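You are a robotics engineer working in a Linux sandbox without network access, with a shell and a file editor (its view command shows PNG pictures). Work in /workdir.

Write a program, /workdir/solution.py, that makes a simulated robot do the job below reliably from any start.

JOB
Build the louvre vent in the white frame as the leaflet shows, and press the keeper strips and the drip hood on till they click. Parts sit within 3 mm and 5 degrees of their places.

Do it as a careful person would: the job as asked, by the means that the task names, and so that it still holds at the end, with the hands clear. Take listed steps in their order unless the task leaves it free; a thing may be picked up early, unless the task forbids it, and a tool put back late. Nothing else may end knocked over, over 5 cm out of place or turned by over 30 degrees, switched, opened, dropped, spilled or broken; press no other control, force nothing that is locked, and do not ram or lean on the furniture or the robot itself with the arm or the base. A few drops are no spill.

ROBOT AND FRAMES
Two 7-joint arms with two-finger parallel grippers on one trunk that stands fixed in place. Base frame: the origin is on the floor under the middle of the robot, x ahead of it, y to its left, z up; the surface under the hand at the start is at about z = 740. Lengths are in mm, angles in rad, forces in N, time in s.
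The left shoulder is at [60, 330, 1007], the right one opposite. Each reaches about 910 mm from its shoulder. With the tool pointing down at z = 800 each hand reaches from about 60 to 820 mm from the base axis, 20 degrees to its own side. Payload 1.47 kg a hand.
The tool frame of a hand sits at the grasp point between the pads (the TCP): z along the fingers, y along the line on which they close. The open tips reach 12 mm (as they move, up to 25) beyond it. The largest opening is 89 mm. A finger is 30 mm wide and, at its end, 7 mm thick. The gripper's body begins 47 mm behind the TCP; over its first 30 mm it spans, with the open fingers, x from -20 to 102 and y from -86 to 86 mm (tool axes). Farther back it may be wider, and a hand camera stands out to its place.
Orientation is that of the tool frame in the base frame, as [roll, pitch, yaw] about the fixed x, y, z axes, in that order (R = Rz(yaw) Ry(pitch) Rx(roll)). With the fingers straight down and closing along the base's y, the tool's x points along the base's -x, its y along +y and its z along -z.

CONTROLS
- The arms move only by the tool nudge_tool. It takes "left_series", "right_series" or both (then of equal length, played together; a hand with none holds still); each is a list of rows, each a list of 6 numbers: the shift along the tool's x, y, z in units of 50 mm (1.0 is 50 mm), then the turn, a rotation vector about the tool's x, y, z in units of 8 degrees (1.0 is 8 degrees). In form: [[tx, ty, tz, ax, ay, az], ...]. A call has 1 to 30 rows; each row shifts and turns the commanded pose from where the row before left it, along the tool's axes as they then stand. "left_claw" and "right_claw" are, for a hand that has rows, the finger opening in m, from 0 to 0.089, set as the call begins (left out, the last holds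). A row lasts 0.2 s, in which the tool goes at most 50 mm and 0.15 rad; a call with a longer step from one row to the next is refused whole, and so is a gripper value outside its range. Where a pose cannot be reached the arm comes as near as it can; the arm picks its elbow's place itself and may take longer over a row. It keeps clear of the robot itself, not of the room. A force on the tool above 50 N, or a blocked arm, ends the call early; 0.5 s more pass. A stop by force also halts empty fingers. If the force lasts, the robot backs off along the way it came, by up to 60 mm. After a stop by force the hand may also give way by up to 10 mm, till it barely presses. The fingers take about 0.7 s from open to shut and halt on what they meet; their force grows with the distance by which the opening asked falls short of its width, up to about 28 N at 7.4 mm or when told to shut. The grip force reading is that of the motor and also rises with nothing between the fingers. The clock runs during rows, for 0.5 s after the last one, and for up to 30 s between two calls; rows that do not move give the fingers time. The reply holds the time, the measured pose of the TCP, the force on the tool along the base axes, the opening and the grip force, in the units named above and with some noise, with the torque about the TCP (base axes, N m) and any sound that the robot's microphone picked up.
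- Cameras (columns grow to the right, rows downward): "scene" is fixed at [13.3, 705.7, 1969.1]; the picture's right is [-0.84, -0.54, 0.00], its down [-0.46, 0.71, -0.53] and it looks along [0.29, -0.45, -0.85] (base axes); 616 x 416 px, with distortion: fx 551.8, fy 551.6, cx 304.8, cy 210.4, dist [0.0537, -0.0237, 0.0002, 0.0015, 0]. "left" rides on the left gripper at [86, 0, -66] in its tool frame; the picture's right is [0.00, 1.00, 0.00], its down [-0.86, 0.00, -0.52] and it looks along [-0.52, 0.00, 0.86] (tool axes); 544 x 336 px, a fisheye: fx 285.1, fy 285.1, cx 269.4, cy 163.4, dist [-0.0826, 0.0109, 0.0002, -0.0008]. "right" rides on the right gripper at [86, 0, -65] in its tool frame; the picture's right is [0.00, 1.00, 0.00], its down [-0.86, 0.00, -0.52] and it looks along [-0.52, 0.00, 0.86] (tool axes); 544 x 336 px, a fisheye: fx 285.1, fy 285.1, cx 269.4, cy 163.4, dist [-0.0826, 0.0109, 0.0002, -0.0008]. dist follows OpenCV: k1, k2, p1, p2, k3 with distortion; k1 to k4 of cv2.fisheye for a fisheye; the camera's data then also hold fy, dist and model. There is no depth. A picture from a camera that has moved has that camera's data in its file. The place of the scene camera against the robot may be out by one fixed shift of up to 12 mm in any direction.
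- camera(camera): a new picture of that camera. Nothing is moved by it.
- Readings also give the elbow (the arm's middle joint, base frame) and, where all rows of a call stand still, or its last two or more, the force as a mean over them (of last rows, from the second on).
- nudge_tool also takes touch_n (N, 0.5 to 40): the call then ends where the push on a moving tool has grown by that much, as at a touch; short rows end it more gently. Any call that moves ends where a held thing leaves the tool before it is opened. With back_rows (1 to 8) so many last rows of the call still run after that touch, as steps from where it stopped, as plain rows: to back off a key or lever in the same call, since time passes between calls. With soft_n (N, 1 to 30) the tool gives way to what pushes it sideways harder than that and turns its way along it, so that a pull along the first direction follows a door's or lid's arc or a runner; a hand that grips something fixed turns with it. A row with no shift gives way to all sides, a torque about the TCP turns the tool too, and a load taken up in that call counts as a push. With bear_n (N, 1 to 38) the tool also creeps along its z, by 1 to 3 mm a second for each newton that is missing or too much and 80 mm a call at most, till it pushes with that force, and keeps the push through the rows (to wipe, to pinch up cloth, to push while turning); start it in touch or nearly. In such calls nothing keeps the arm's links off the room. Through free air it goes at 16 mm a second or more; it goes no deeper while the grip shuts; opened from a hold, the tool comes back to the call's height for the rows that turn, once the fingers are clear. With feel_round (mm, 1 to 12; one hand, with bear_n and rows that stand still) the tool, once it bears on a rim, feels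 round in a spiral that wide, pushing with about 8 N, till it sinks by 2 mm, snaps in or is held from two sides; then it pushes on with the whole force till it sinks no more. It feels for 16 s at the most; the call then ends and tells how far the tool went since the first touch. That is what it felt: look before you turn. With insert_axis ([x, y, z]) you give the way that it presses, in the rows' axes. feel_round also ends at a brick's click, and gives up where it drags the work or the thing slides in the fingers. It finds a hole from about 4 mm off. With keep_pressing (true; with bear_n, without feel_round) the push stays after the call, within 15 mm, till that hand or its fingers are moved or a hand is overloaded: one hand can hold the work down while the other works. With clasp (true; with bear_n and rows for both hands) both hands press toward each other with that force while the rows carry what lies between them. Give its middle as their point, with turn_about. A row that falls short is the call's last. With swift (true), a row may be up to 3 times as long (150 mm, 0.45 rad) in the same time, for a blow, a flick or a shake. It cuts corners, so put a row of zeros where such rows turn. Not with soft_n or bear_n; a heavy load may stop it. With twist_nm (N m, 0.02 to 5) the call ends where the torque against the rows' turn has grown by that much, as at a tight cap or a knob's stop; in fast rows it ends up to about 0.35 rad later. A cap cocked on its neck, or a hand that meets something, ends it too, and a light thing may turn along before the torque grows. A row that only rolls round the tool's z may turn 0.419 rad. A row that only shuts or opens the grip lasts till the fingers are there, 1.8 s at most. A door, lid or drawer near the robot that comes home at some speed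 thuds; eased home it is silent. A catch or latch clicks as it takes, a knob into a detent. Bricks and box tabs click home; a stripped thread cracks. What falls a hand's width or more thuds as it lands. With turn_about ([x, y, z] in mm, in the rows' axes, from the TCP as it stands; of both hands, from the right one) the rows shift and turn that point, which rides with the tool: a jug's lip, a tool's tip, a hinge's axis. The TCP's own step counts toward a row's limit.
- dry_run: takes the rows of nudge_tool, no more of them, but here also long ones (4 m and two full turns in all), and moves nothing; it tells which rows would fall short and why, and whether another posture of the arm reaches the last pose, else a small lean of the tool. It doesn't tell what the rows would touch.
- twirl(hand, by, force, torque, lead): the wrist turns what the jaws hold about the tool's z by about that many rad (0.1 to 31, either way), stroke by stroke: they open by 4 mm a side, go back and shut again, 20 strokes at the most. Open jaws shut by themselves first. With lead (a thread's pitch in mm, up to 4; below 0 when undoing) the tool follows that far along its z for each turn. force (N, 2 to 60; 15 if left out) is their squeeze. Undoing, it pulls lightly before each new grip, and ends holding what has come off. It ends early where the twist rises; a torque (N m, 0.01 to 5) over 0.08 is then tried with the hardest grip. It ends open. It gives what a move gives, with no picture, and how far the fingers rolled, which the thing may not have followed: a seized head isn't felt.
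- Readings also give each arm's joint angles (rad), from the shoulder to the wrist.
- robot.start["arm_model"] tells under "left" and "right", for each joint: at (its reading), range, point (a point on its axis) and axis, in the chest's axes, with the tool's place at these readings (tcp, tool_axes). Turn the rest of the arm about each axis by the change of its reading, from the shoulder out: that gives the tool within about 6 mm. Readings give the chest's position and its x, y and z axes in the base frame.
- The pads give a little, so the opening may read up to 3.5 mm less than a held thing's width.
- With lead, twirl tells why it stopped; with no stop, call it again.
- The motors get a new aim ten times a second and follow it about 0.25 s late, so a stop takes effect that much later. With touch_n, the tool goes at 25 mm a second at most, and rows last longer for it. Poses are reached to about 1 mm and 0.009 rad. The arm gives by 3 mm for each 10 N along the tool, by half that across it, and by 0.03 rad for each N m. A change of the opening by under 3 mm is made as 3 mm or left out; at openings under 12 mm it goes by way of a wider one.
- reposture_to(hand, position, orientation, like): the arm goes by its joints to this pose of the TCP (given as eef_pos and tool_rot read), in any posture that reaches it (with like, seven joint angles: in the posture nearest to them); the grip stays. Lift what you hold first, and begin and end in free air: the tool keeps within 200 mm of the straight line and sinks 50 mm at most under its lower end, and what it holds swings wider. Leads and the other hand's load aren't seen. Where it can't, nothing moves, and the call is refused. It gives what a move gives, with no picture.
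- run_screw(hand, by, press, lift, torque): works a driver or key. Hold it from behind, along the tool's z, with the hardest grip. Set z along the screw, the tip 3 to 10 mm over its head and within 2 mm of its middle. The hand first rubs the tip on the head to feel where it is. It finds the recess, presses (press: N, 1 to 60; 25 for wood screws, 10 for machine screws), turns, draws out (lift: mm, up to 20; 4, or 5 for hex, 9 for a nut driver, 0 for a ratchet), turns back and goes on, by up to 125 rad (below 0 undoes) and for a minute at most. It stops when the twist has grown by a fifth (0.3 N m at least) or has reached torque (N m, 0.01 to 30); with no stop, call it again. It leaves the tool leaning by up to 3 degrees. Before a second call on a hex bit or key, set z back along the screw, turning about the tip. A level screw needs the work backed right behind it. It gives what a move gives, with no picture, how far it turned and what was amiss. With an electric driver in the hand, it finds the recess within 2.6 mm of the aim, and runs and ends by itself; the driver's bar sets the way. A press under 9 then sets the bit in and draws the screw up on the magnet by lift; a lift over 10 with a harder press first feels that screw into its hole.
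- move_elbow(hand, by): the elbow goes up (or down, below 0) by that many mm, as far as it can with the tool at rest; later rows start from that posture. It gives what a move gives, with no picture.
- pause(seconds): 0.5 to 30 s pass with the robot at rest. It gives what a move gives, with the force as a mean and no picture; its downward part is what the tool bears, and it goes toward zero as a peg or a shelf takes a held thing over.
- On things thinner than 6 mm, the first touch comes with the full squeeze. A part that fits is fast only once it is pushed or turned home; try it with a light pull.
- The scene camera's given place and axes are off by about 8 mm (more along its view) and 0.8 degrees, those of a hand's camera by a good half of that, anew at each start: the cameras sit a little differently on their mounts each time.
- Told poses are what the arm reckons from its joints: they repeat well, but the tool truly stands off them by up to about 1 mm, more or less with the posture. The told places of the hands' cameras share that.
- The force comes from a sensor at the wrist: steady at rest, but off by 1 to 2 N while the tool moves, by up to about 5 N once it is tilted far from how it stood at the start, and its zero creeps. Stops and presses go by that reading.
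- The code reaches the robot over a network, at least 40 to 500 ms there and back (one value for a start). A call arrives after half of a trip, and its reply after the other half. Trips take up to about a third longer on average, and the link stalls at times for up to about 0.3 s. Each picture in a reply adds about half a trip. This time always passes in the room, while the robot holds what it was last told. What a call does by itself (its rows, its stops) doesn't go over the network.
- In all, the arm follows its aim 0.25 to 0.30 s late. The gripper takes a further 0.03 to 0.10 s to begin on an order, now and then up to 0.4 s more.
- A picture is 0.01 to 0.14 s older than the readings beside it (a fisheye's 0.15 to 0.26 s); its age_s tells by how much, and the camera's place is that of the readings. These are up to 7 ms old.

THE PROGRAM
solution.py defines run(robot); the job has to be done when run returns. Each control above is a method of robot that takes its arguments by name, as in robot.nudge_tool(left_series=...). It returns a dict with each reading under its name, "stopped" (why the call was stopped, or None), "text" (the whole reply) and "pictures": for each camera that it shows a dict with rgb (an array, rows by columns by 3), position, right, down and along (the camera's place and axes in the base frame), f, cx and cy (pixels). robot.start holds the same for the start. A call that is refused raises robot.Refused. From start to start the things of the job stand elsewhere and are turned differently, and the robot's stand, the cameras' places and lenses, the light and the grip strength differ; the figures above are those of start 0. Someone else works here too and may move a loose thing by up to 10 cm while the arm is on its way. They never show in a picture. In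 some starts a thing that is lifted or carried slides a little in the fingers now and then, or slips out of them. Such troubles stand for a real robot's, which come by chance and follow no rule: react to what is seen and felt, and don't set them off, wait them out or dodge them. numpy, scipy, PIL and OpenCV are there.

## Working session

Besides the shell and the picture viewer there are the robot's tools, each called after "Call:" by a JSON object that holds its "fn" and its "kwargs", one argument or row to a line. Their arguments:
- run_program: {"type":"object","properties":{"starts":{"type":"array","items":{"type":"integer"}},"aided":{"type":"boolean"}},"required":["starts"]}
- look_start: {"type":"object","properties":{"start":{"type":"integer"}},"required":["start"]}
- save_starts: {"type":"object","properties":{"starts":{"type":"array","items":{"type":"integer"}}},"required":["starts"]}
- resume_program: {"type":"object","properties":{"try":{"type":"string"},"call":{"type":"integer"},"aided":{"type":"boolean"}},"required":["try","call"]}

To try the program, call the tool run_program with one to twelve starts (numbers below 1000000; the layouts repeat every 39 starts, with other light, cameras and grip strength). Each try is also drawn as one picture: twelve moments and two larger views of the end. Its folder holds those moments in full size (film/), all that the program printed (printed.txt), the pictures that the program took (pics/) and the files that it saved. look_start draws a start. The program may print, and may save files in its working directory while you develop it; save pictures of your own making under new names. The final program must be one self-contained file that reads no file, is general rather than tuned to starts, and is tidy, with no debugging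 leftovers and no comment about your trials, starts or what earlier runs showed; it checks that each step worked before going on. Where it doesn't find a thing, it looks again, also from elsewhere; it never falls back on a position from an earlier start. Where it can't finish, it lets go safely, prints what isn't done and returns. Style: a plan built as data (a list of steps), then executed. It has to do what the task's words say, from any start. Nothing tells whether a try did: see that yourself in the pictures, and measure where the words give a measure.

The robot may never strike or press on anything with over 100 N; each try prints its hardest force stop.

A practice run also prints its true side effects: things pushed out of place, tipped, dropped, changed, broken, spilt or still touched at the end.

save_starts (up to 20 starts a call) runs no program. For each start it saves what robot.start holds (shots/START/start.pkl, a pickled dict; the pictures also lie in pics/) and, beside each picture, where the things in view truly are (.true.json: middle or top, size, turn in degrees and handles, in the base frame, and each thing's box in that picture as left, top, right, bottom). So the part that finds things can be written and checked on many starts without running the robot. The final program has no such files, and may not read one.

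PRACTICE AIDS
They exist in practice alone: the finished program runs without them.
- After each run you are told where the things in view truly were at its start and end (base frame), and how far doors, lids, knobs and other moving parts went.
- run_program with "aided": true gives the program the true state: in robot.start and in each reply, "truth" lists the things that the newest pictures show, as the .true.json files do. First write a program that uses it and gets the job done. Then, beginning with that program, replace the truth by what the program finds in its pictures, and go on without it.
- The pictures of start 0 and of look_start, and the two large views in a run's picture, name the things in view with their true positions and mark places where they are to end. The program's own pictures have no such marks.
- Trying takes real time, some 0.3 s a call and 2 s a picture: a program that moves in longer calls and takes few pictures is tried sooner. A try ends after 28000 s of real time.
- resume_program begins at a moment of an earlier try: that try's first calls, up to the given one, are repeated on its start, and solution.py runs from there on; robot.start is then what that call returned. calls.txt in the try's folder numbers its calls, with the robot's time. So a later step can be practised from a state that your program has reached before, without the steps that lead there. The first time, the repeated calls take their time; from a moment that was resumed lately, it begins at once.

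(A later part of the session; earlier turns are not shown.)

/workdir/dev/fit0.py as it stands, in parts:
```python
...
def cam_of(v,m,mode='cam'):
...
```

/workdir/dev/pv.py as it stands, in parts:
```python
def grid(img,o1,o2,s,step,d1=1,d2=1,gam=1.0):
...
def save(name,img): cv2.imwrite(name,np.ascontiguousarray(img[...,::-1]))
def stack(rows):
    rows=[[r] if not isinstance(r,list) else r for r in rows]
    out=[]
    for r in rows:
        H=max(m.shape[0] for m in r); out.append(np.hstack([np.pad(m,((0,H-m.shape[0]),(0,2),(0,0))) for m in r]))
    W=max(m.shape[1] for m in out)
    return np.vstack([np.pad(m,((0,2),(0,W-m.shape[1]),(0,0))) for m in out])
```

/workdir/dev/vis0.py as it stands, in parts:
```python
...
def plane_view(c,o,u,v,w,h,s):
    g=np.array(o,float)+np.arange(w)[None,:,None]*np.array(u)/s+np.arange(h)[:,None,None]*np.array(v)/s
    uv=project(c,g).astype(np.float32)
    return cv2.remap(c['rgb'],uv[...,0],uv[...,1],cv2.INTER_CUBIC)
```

```bash
cd /workdir; cat dev/vis0.py dev/fit0.py dev/pv.py dev/all0.py dev/mont.py dev/e6.py
```

```text
import cv2
def project(c,P):
    X=(P-c['position'])@np.array([c['right'],c['down'],c['along']]).T
    r=np.hypot(X[...,0],X[...,1])+1e-12; t=np.arctan2(r,X[...,2]); k=c['dist']; t2=t*t
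    s=t*(1+t2*(k[0]+t2*(k[1]+t2*(k[2]+t2*k[3]))))/r
    return np.stack([c['cx']+c['f']*s*X[...,0],c['cy']+c['fy']*s*X[...,1]],-1)
def rays(c,uv):
    uv=np.asarray(uv,float); x=(uv[...,0]-c['cx'])/c['f']; y=(uv[...,1]-c['cy'])/c['fy']; d=np.hypot(x,y)+1e-12; t=d.copy(); k=c['dist']
    for i in range(12):
        t2=t*t; t=d/(1+t2*(k[0]+t2*(k[1]+t2*(k[2]+t2*k[3]))))
    X=np.stack([np.sin(t)*x/d,np.sin(t)*y/d,np.cos(t)],-1)
    return X@np.array([c['right'],c['down'],c['along']])
def plane_view(c,o,u,v,w,h,s):
    g=np.array(o,float)+np.arange(w)[None,:,None]*np.array(u)/s+np.arange(h)[:,None,None]*np.array(v)/s
    uv=project(c,g).astype(np.float32)
    return cv2.remap(c['rgb'],uv[...,0],uv[...,1],cv2.INTER_CUBIC)
from scipy.optimize import least_squares
from scipy import ndimage
def prism(poly,axis,a,b):
    """convex polygon in the two other axes (in order), extruded along axis"""
    poly=np.array(poly,float); o=[i for i in range(3) if i!=axis]; n=len(poly)
    V=np.zeros((2,n,3)); V[:,:,o]=poly; V[0,:,axis]=a; V[1,:,axis]=b
    E=np.concatenate([np.stack([V[k],np.roll(V[k],-1,0)],1) for k in (0,1)]+[np.stack([V[0],V[1]],1)])
    ax=np.eye(3)[axis]; c=V.reshape(-1,3).mean(0)
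    N=np.vstack([np.cross(np.roll(V[0],-1,0)-V[0],ax),ax,ax]); N/=np.linalg.norm(N,axis=1)[:,None]
    P=np.vstack([V[0],V[0,0],V[1,0]]); N*=np.sign(((P-c)*N).sum(1))[:,None]
    return E,N,(N*P).sum(1)
def box(x0,x1,y0,y1,z0,z1): return prism([(x0,y0),(x1,y0),(x1,y1),(x0,y1)],2,z0,z1)
def inside(solids,P):
    r=np.zeros(P.shape[:-1],bool)
    for _,N,d in solids: r|=(P@N.T<=d+1e-6).all(-1)
    return r
def sample_ids(solids,step):
    E=np.concatenate([s[0] for s in solids]); ids=[];ts=[]
    for i,(a,b) in enumerate(E):
        L=np.linalg.norm(b-a)
        if L<5: continue
        n=max(1,int((L-4)/step)); t=(2+(np.arange(n)+.5)/n*(L-4))/L
        ids+= [i]*n; ts+=list(t)
    ids=np.array(ids);ts=np.array(ts)
    P,T=samples(solids,ids,ts)
    u=np.cross(T,[0.3,0.5,0.81]);u/=np.linalg.norm(u,axis=1)[:,None];v=np.cross(T,u);a=np.arange(36)*np.pi/18+0.01
    f=inside(solids,P[:,None]+0.1*(u[:,None]*np.cos(a)[None,:,None]+v[:,None]*np.sin(a)[None,:,None])).mean(1)
    ok=(f>0.02)&(f<0.98)&(abs(f-.5)>0.04)
    ids,ts,P=ids[ok],ts[ok],P[ok]
    _,k=np.unique(np.round(P,1),axis=0,return_index=True)
    return ids[k],ts[k]
def samples(solids,ids,ts):
    E=np.concatenate([s[0] for s in solids])[ids]; D=E[:,1]-E[:,0]
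    return E[:,0]+D*ts[:,None],D/np.linalg.norm(D,axis=1)[:,None]
def hidden(solids,P,C):
    D=C-P; L=np.linalg.norm(D,axis=1); D=D/L[:,None]; r=np.zeros(len(P),bool)
    for _,N,d in solids:
        den=D@N.T; num=d-0.03-P@N.T; den=np.where(abs(den)<1e-9,1e-9,den); t=num/den
        t0=np.where(den<0,t,-1e9).max(1); t1=np.where(den>0,t,1e9).min(1)
        r|=(np.maximum(t0,0.0)<np.minimum(t1,L))
    return r
def cam_of(v,m,mode='cam'):
    c=dict(v['pic'])
    if mode=='cam':
        A=np.array([c['right'],c['down'],c['along']]).T; p=np.array(c['position'])
    else:
        p,R=v['pose']; A=R@np.array([[0,1,0],[-0.8566,0,-0.5159],[-0.5159,0,0.8566]]).T; p=p+R@np.array([86.5,0,-66.4])
    c['position']=p+A@m[:3]; A=A@Rot.from_rotvec(m[3:6]/200).as_matrix()
    c['right'],c['down'],c['along']=A.T
    if len(m)>6: c['f']=c['f']*(1+m[6]/200); c['fy']=c['fy']*(1+m[6]/200)
    if len(m)>7: c['cx']=c['cx']+m[7]; c['cy']=c['cy']+m[8]
    return c
def finger_mask(img):
    m=np.zeros(img.shape[:2],np.uint8)
    for poly in ([(146,218),(172,218),(186,262),(176,336),(60,336),(75,300),(115,270)],[(368,216),(396,216),(425,270),(470,300),(490,336),(368,336),(354,262)]):
        cv2.fillPoly(m,[np.array(poly)],1)
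    m=cv2.dilate(m,np.ones((25,25),np.uint8))
    yy,xx=np.mgrid[:336,:544]; m[np.hypot(xx-269.4,yy-163.4)>268]=1
    m[:4]=1;m[-4:]=1;m[:,:4]=1;m[:,-4:]=1
    return m>0
GAM=2.2
def profiles(img,uv,n,r):
    s=np.arange(-r-1,r+1.01,0.5); t=np.stack([-n[:,1],n[:,0]],1); acc=0
    for k in (-1.5,-.5,.5,1.5):
        g=(uv[:,None]+n[:,None]*s[None,:,None]+t[:,None]*k).astype(np.float32)
        acc=acc+cv2.remap(img,g[...,0],g[...,1],cv2.INTER_CUBIC)/4
    g=np.linalg.norm(acc[:,4:]-acc[:,:-4]+acc[:,3:-1]-acc[:,1:-3],axis=2)/(3*1.732)
    if GAM!=1:
        lin=(np.maximum(acc,0)/255)**GAM; gl=np.linalg.norm(lin[:,4:]-lin[:,:-4]+lin[:,3:-1]-lin[:,1:-3],axis=2)/(3*1.732)
        g=gl*255/GAM/(np.maximum(acc.mean((1,2)),20)[:,None]/255)**(GAM-1)
    return s[2:-2],g
def peaks(s,g,c,sig,gmin=2.0):
    pk=np.zeros_like(g,bool); pk[:,1:-1]=(g[:,1:-1]>=g[:,:-2])&(g[:,1:-1]>g[:,2:])&(g[:,1:-1]>gmin)
    w=np.where(pk,np.sqrt(g)*np.exp(-.5*((s[None]-c[:,None])/sig)**2),0)
    k=np.clip(w.argmax(1),1,len(s)-2); i=np.arange(len(g)); a,b,d=g[i,k-1],g[i,k],g[i,k+1]
    off=s[k]+0.5*np.clip(0.5*(a-d)/np.minimum(a-2*b+d,-1e-6),-1,1)
    return off,b,(w.max(1)>0)&(abs(off-c)<2.5*sig)
def posem(x):
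    R=rz(x[3]) if len(x)<5 else rz(x[3])@ry(x[4])@rx(x[5])
    return R,np.array(x[:3])
def observe(c,solids,P,T,R,t,r,occ=()):
    C=R.T@(c['position']-t); Pw=P@R.T+t
    uv=project(c,Pw); d=project(c,Pw+T@R.T*0.5)-uv; L=np.linalg.norm(d,axis=1); n=np.stack([-d[:,1],d[:,0]],1)/(L[:,None]+1e-9)
    m=finger_mask(c['rgb']); ij=np.round(uv).astype(int); ok=(ij[:,0]>=0)&(ij[:,0]<544)&(ij[:,1]>=0)&(ij[:,1]<336)&(L>0.1)
    ok[ok]=~m[ij[ok,1],ij[ok,0]]
    ok[ok]=~hidden(solids,P[ok],C)
    if len(occ): ok[ok]=~hidden(occ,Pw[ok],c['position'])
    k=np.where(ok)[0]
    if not len(k): return k,uv[k],n[k],None,None
    s,g=profiles(c['rgb'].astype(np.float32),uv[k],n[k],r)
    return k,uv[k],n[k],s,g
def overlay(c,solids,R,t,sc=3,step=3,crop=None,gam=1):
    ids,ts=sample_ids(solids,step); P,T=samples(solids,ids,ts)
    k,uv,n,s,g=observe(c,solids,P,T,R,t,2)
    img=cv2.resize((255*(c['rgb']/255.)**gam).astype(np.uint8),None,fx=sc,fy=sc,interpolation=cv2.INTER_CUBIC)
    for p in uv: cv2.circle(img,tuple(np.round(((p+.5)*sc-.5)*8).astype(int)),6,(255,0,255),-1,cv2.LINE_AA,3)
    if crop is None: crop=(max(0,uv[:,0].min()-10),max(0,uv[:,1].min()-10),uv[:,0].max()+10,uv[:,1].max()+10)
    x0,y0,x1,y1=[int(v*sc) for v in crop]
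    return img[y0:y1,x0:x1]
def bundle(V,model,dims,free,pose,pfree,mounts,mfree,sigs,mode='cam',step=5,occ=(),verbose=True,minsep=1.5):
    dims=dict(dims); pose=np.array(pose,float); mounts={h:np.array(m,float) for h,m in mounts.items()}; hs=sorted({v['h'] for v in V})
    def unpack(x):
        d=dict(dims); d.update(zip(free,x)); p=pose.copy(); k=len(free); p[pfree]=x[k:k+len(pfree)]; k+=len(pfree); ms={}
        for h in mounts:
            ms[h]=mounts[h].copy()
            if h in hs: ms[h][mfree]=x[k:k+len(mfree)]; k+=len(mfree)
        return d,p,ms
    for sig in sigs:
        so=model(dims); ids,ts=sample_ids(so,step); P,T=samples(so,ids,ts); R,t=posem(pose); obs=[]
        for v in V:
            c=cam_of(v,mounts[v['h']],mode); k,uv,n,s,g=observe(c,so,P,T,R,t,int(2.5*sig+2),occ)
            if not len(k): continue
            off,b,ok=peaks(s,g,np.zeros(len(k)),sig)
            ok&=exclusive(uv,n,off,np.linalg.norm(P[k]@R.T+t-c['position'],axis=1),step,minsep)
            obs.append((v,k[ok],(uv+n*off[:,None])[ok],n[ok],np.minimum(1,b[ok]/10)))
        x0=np.concatenate([[dims[k] for k in free],pose[pfree]]+[mounts[h][mfree] for h in mounts if h in hs])
        def res(x):
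            d,p,ms=unpack(x); P,_=samples(model(d),ids,ts); R,t=posem(p); P=P@R.T+t
            return np.concatenate([((project(cam_of(v,ms[v['h']],mode),P[k])-q)*n).sum(1)*w for v,k,q,n,w in obs]+[(x-x0)*0.02])
        r=least_squares(res,x0,loss='cauchy',f_scale=max(0.3,sig/3),max_nfev=12,x_scale=1.0,diff_step=None)
        dims,pose,mounts=unpack(r.x); e=res(r.x)
    if verbose:
        print('n',len(e),'med',np.median(abs(e)).round(3),'pose',pose,{h:mounts[h] for h in hs}); print({k:round(float(dims[k]),2) for k in free})
        k0=0; out=[]
        for v,k,q,n,w in obs: out.append(np.median(abs(e[k0:k0+len(k)])) if len(k) else 0); k0+=len(k)
        print(np.array(out))
    return dims,pose,mounts
def frame_model(d):
    g=type('D',(),d); S=[box(-g.bx,g.bx,-g.by,g.by,0,g.bz),box(-g.rx,-g.ox,-g.ry,g.ry,g.fz,g.rz)]
    for s in (1,-1):
        S+=[box(s*g.wx,s*g.fx,-g.fy,g.fy,g.bz,g.fz),box(-g.wx,g.wx,s*g.wy,s*g.fy,g.bz,g.fz),
            box(s*g.ix,s*g.ox,-g.oy,g.oy,g.fz,g.h1 if s<0 else g.h3),box(-g.ix,g.ix,s*g.iy,s*g.oy,g.fz,g.h2)]
    return S

def exclusive(uv,n,off,dist,step,minsep):
    d=uv[None]-uv[:,None]; a=(d*n[:,None]).sum(2); b=abs(d[...,0]*n[:,None,1]-d[...,1]*n[:,None,0])
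    near=(b<(step*0.6*285/dist)[:,None])&(abs(n@n.T)>0.9); np.fill_diagonal(near,False); near&=abs(a)>0.25
    return ~(near&((abs(a-off[:,None])<abs(off)[:,None])|(abs(a)<minsep))).any(1)
def clip_poly(poly,n,d):
    out=[];n=np.array(n,float)
    for a,b in zip(poly,poly[1:]+poly[:1]):
        fa,fb=np.dot(a,n)-d,np.dot(b,n)-d
        if fa<=0: out.append(a)
        if fa*fb<0: out.append(tuple(np.array(a)+(np.array(b)-np.array(a))*fa/(fa-fb)))
    return out
def comb_model(d):
    g=type('D',(),d); a=math.radians(g.ang); u=np.array([math.cos(a),math.sin(a)]); w=np.array([-math.sin(a),math.cos(a)])
    S=[box(-g.L,g.L,-g.t,g.t,0,g.zb)]
    for k in range(8):
        poly=[(-g.L,g.zb),(g.L,g.zb),(g.L,g.H),(-g.L,g.H)]
        if k>0:
            m=np.array([g.x0+(k-1)*g.p,g.H]); poly=clip_poly(poly,-u,-(m@u+g.w/2))
            c=m+u*g.w/2-w*g.ca; n=-(u*math.cos(g.fa)-w*math.sin(g.fa)); poly=clip_poly(poly,n,c@n)
        if k<7:
            m=np.array([g.x0+k*g.p,g.H]); poly=clip_poly(poly,u,m@u-g.w/2)
            c=m-u*g.w/2-w*g.cb; n=(u*math.cos(g.fb)+w*math.sin(g.fb)); poly=clip_poly(poly,n,c@n)
        S.append(prism(poly,1,-g.t,g.t))
    return S
def screen_model(d):
    g=type('D',(),d); S=[box(-g.m,g.m,-g.iy,g.iy,0,g.h),box(-g.tt,g.tt,-g.tl,g.tl,g.h,g.H),box(-g.ix,g.ix,-g.iy,g.iy,0,g.hm)]
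    for s in (1,-1): S+=[box(s*g.ix,s*g.L,-g.W,g.W,0,g.h),box(-g.ix,g.ix,s*g.iy,s*g.W,0,g.h)]
    return S

def hood_model(d):
    g=type('D',(),d)
    return [box(-g.L,g.L,g.y0,g.y3,g.zs,g.H),box(-g.L,g.L,g.y0,g.y1,0,g.zs),box(-g.L,g.L,g.y2,g.y3,0,g.zs),
            prism([(g.y3,g.H),(g.y4,g.z4),(g.y4-1.4,g.z4-1.4),(g.y3-1.4,g.H-1.4)],0,-g.L,g.L)]
def bar_model(d):
    g=type('D',(),d); return [box(-g.L,g.L,-g.W,g.W,0,g.H)]
def grid(img,o1,o2,s,step,d1=1,d2=1,gam=1.0):
    img=(255*(img/255.)**gam).astype(np.uint8).copy(); h,w=img.shape[:2]
    for k in range(-2000,2000,step):
        x=int(round((k-o1)*s*d1)); y=int(round((k-o2)*s*d2))
        if 0<=x<w: cv2.line(img,(x,0),(x,8),(255,255,0),1); cv2.putText(img,str(k),(x-10,20),0,0.35,(255,255,0),1)
        if 0<=y<h: cv2.line(img,(0,y),(8,y),(255,255,0),1); cv2.putText(img,str(k),(10,y+4),0,0.35,(255,255,0),1)
    for k in range(-2000,2000,step):
        for m in range(-2000,2000,step):
            x=int(round((k-o1)*s*d1)); y=int(round((m-o2)*s*d2))
            if 0<=x<w and 0<=y<h: img[y,x]=(255,0,255)
    return img
def save(name,img): cv2.imwrite(name,np.ascontiguousarray(img[...,::-1]))
def stack(rows):
    rows=[[r] if not isinstance(r,list) else r for r in rows]
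    out=[]
    for r in rows:
        H=max(m.shape[0] for m in r); out.append(np.hstack([np.pad(m,((0,H-m.shape[0]),(0,2),(0,0))) for m in r]))
    W=max(m.shape[1] for m in out)
    return np.vstack([np.pad(m,((0,2),(0,W-m.shape[1]),(0,0))) for m in out])
for f in ('lib0','kin0','vis0','pv','fit0'): exec(open(f'/workdir/dev/{f}.py').read())
import sys
from PIL import Image, ImageDraw
# usage: mont.py out cols scale files...
out=sys.argv[1]; cols=int(sys.argv[2]); sc=float(sys.argv[3]); fs=sys.argv[4:]
ims=[Image.open(f).convert('RGB') for f in fs]
import os
if os.environ.get('ROT'): ims=[m.rotate(180) for m in ims]
if os.environ.get('CROP'): ims=[m.crop(tuple(map(int,os.environ['CROP'].split(',')))) for m in ims]
w=int(max(m.width for m in ims)*sc); h=int(max(m.height for m in ims)*sc)
W=Image.new('RGB',(w*cols,h*((len(ims)+cols-1)//cols)))
for i,m in enumerate(ims):
    m=m.resize((int(m.width*sc),int(m.height*sc)),Image.LANCZOS)
    ImageDraw.Draw(m).text((3,3),fs[i].split('/')[-1],fill=(255,255,0))
    W.paste(m,(w*(i%cols),h*(i//cols)))
W.save(out)
def snap(b,h,tag):
    b.upd(b.r.pause(seconds=0.6)); pic=b.pic(h)
    b.views.append(dict(h=h,pic=pic,pose=b.pose(h),q=b.last[h+'_joint angles'],tag=tag,gap=b.last[h+'_finger_gap'],other=b.pose('left' if h=='right' else 'right'),ogap=b.last[('left' if h=='right' else 'right')+'_finger_gap']))
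def run(robot):
    b=Bot(robot)
    repo(b,'right',[450,-300,1050],DOWN)
    repo(b,'left',[520,130,960],rz(-90)@DOWN)
    R=rz(90)@ry(-50)@DOWN; al=R@np.array([-0.516,0,0.8566])
    repo(b,'right',np.array([520,130,985.])-al*260-R@CAM,R)
    for g in (89,40,25,14,0):
        b.claw('left',g,3); snap(b,'right',g); snap(b,'left',g)
    repo(b,'left',[520,130,960],rz(180)@DOWN); snap(b,'right','side')
    repo(b,'left',[520,130,960],rz(90)@DOWN); snap(b,'right','cam')
    repo(b,'right',[450,-300,1050],DOWN)
    repo(b,'left',[330,330,850],rz(-90)@DOWN)
    for g in (0,14,25,40,89):
        b.go('left',[350,300,785],quiet=True); b.claw('left',g,3)
        rep=b.go('left',[350,300,745],touch_n=3,step=2)
        print(rep['text'] if g==0 else '', rep['left_eef_pos'])
        rep=b.upd(robot.pause(seconds=0.6)); print('   ',rep['left_eef_pos'],rep['left_ft_force'])
    pickle.dump(b.views,open('views.pkl','wb'))
```

```bash
cd /workdir; cat > tmp/a.py <<'E'
exec(open('/workdir/dev/all0.py').read())
V=pickle.load(open('runs/009_start1/views.pkl','rb'))
print([(v['h'],v['tag'],v['gap'],v['ogap']) for v in V])
R=[v for v in V if v['h']=='right']; L=[v for v in V if v['h']=='left']
save('tmp/a.png',stack([[R[0]['pic']['rgb'],R[2]['pic']['rgb'],R[4]['pic']['rgb']],[R[3]['pic']['rgb'],R[5]['pic']['rgb'],R[6]['pic']['rgb']],[L[0]['pic']['rgb'],L[2]['pic']['rgb'],L[4]['pic']['rgb']]]))
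E
python3 tmp/a.py
```

```text
[('right', 89, 88.8, 88.8), ('left', 89, 88.8, 88.8), ('right', 40, 88.8, 40.0), ('left', 40, 40.0, 88.8), ('right', 25, 88.8, 24.8), ('left', 25, 24.8, 88.8), ('right', 14, 88.8, 14.0), ('left', 14, 14.0, 88.8), ('right', 0, 88.8, 0.0), ('left', 0, 0.0, 88.8), ('right', 'side', 88.8, 0.0), ('right', 'cam', 88.8, 0.0)]
```

View /workdir/tmp/a.png

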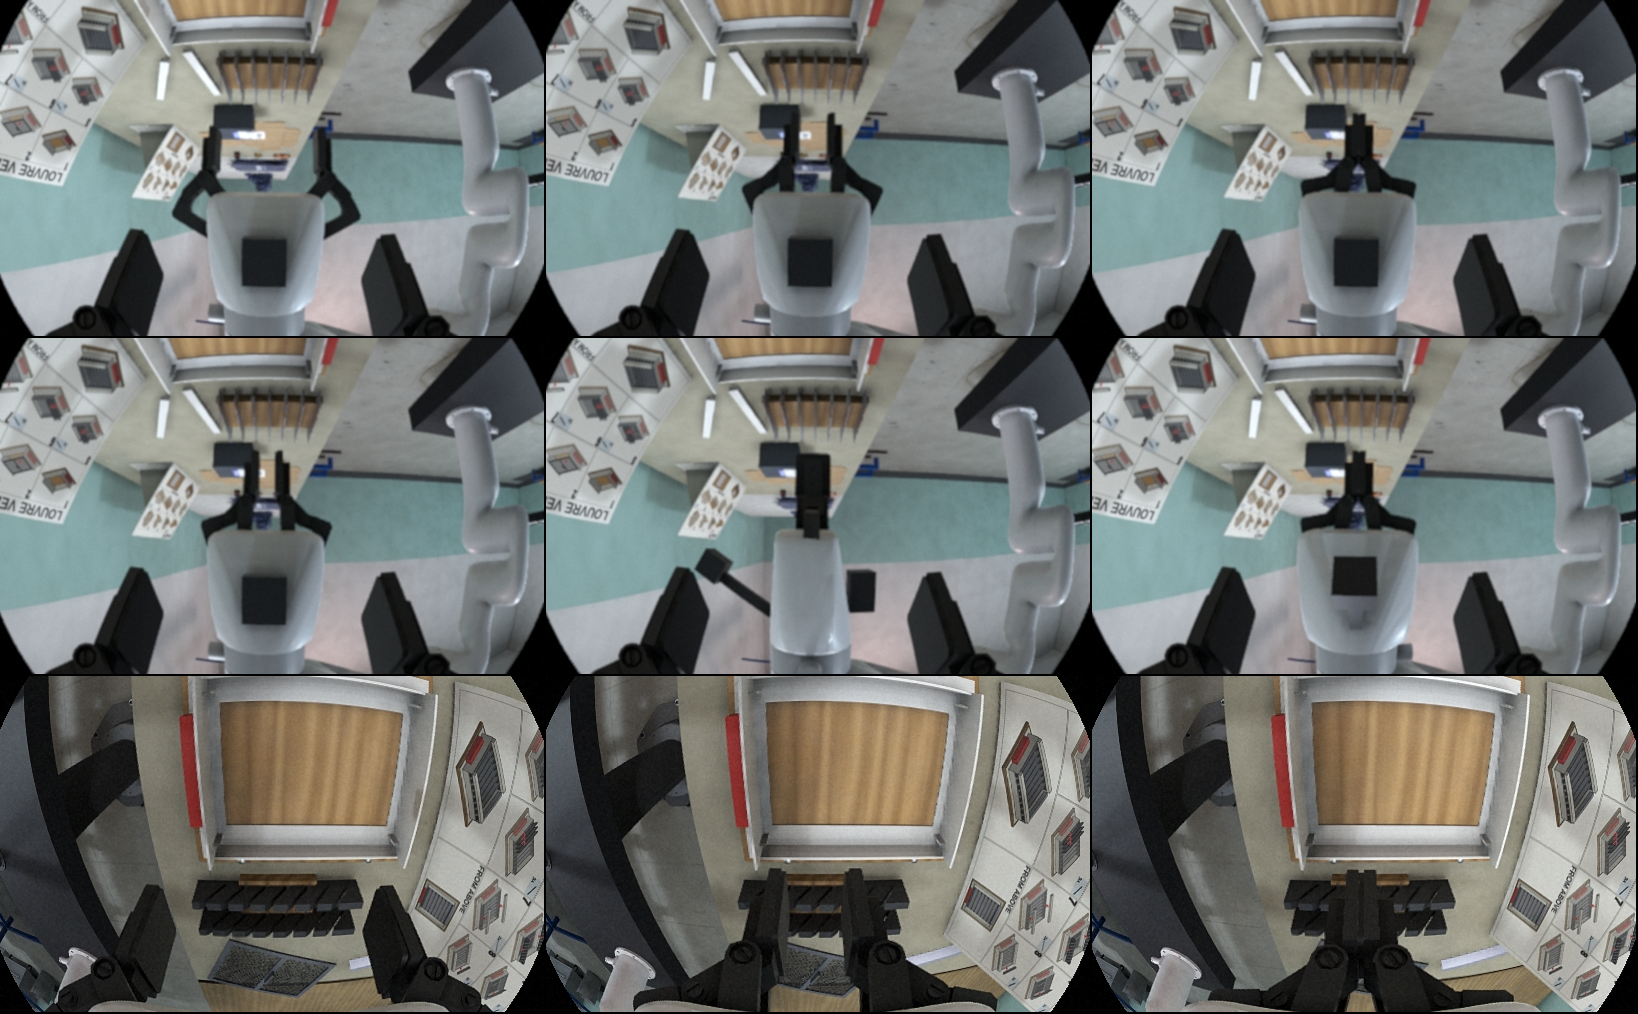

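Call:
{"fn": "look_start", "kwargs": {
  "start": 1
}}

```text
time_s: 0.0
left_eef_pos: [417.7, 332.8, 1042.6]
left_tool_rot: [3.141, 0.0, -3.142]
left_ft_force: [0.0, 0.0, 0.0]
left_torque: [0.0, 0.0, 0.0]
left_finger_gap: 88.8
left_grip_force: 0.1
left_joint angles: [-1.023, -0.634, 0.77, 2.204, 0.429, 1.436, 2.721]
left_elbow: [16.9, 188.9, 1265.0]
right_eef_pos: [387.1, -59.1, 1085.4]
right_tool_rot: [3.141, 0.0, 3.14]
right_ft_force: [0.0, 0.0, 0.0]
right_torque: [0.0, 0.0, 0.0]
right_finger_gap: 88.8
right_grip_force: 0.0
right_joint angles: [0.616, -0.182, 0.068, 1.897, 0.012, 1.426, -2.461]
right_elbow: [57.0, -328.1, 1304.7]
chest position: [-0.1, 0.1, 1007.0]
chest axes: [[1.0, -0.0004, 0.0], [0.0004, 1.0, 0.0], [0.0, 0.0, 1.0]]
pictures: runs/010_start1/pics/000_scene.png, runs/010_start1/pics/000_right.png, runs/010_start1/pics/000_left.png
```

```bash
cd /workdir; cat > tmp/a.py <<'E'
exec(open('/workdir/dev/all0.py').read())
V=pickle.load(open('runs/009_start1/views.pkl','rb'))
dims,pose,mounts=pickle.load(open('tmp/f4.pkl','rb'))
R=[v for v in V if v['h']=='right']; L=[v for v in V if v['h']=='left']
ims=[]
for v in (R[2],R[3],R[4],R[5]):
    c=cam_of(v,mounts['right'],'eef'); p,Rt=v['other']
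    if v['tag']=='side': u=Rt[:,0]
    else: u=Rt[:,1]
    s=3.5
    im=plane_view(c,p-u*70-Rt[:,2]*70,u,Rt[:,2],int(140*s),int(110*s),s)
    ims.append(grid(im,-70,-70,s,10,gam=0.6))
    print(c['position']-p)
save('tmp/a.png',stack([ims[:2],ims[2:]]))
E
python3 tmp/a.py
```

```text
[  -3.83 -254.86   59.66]
[  -3.83 -254.86   59.66]
[  -3.83 -254.86   59.66]
[  -3.73 -254.26   59.46]
```

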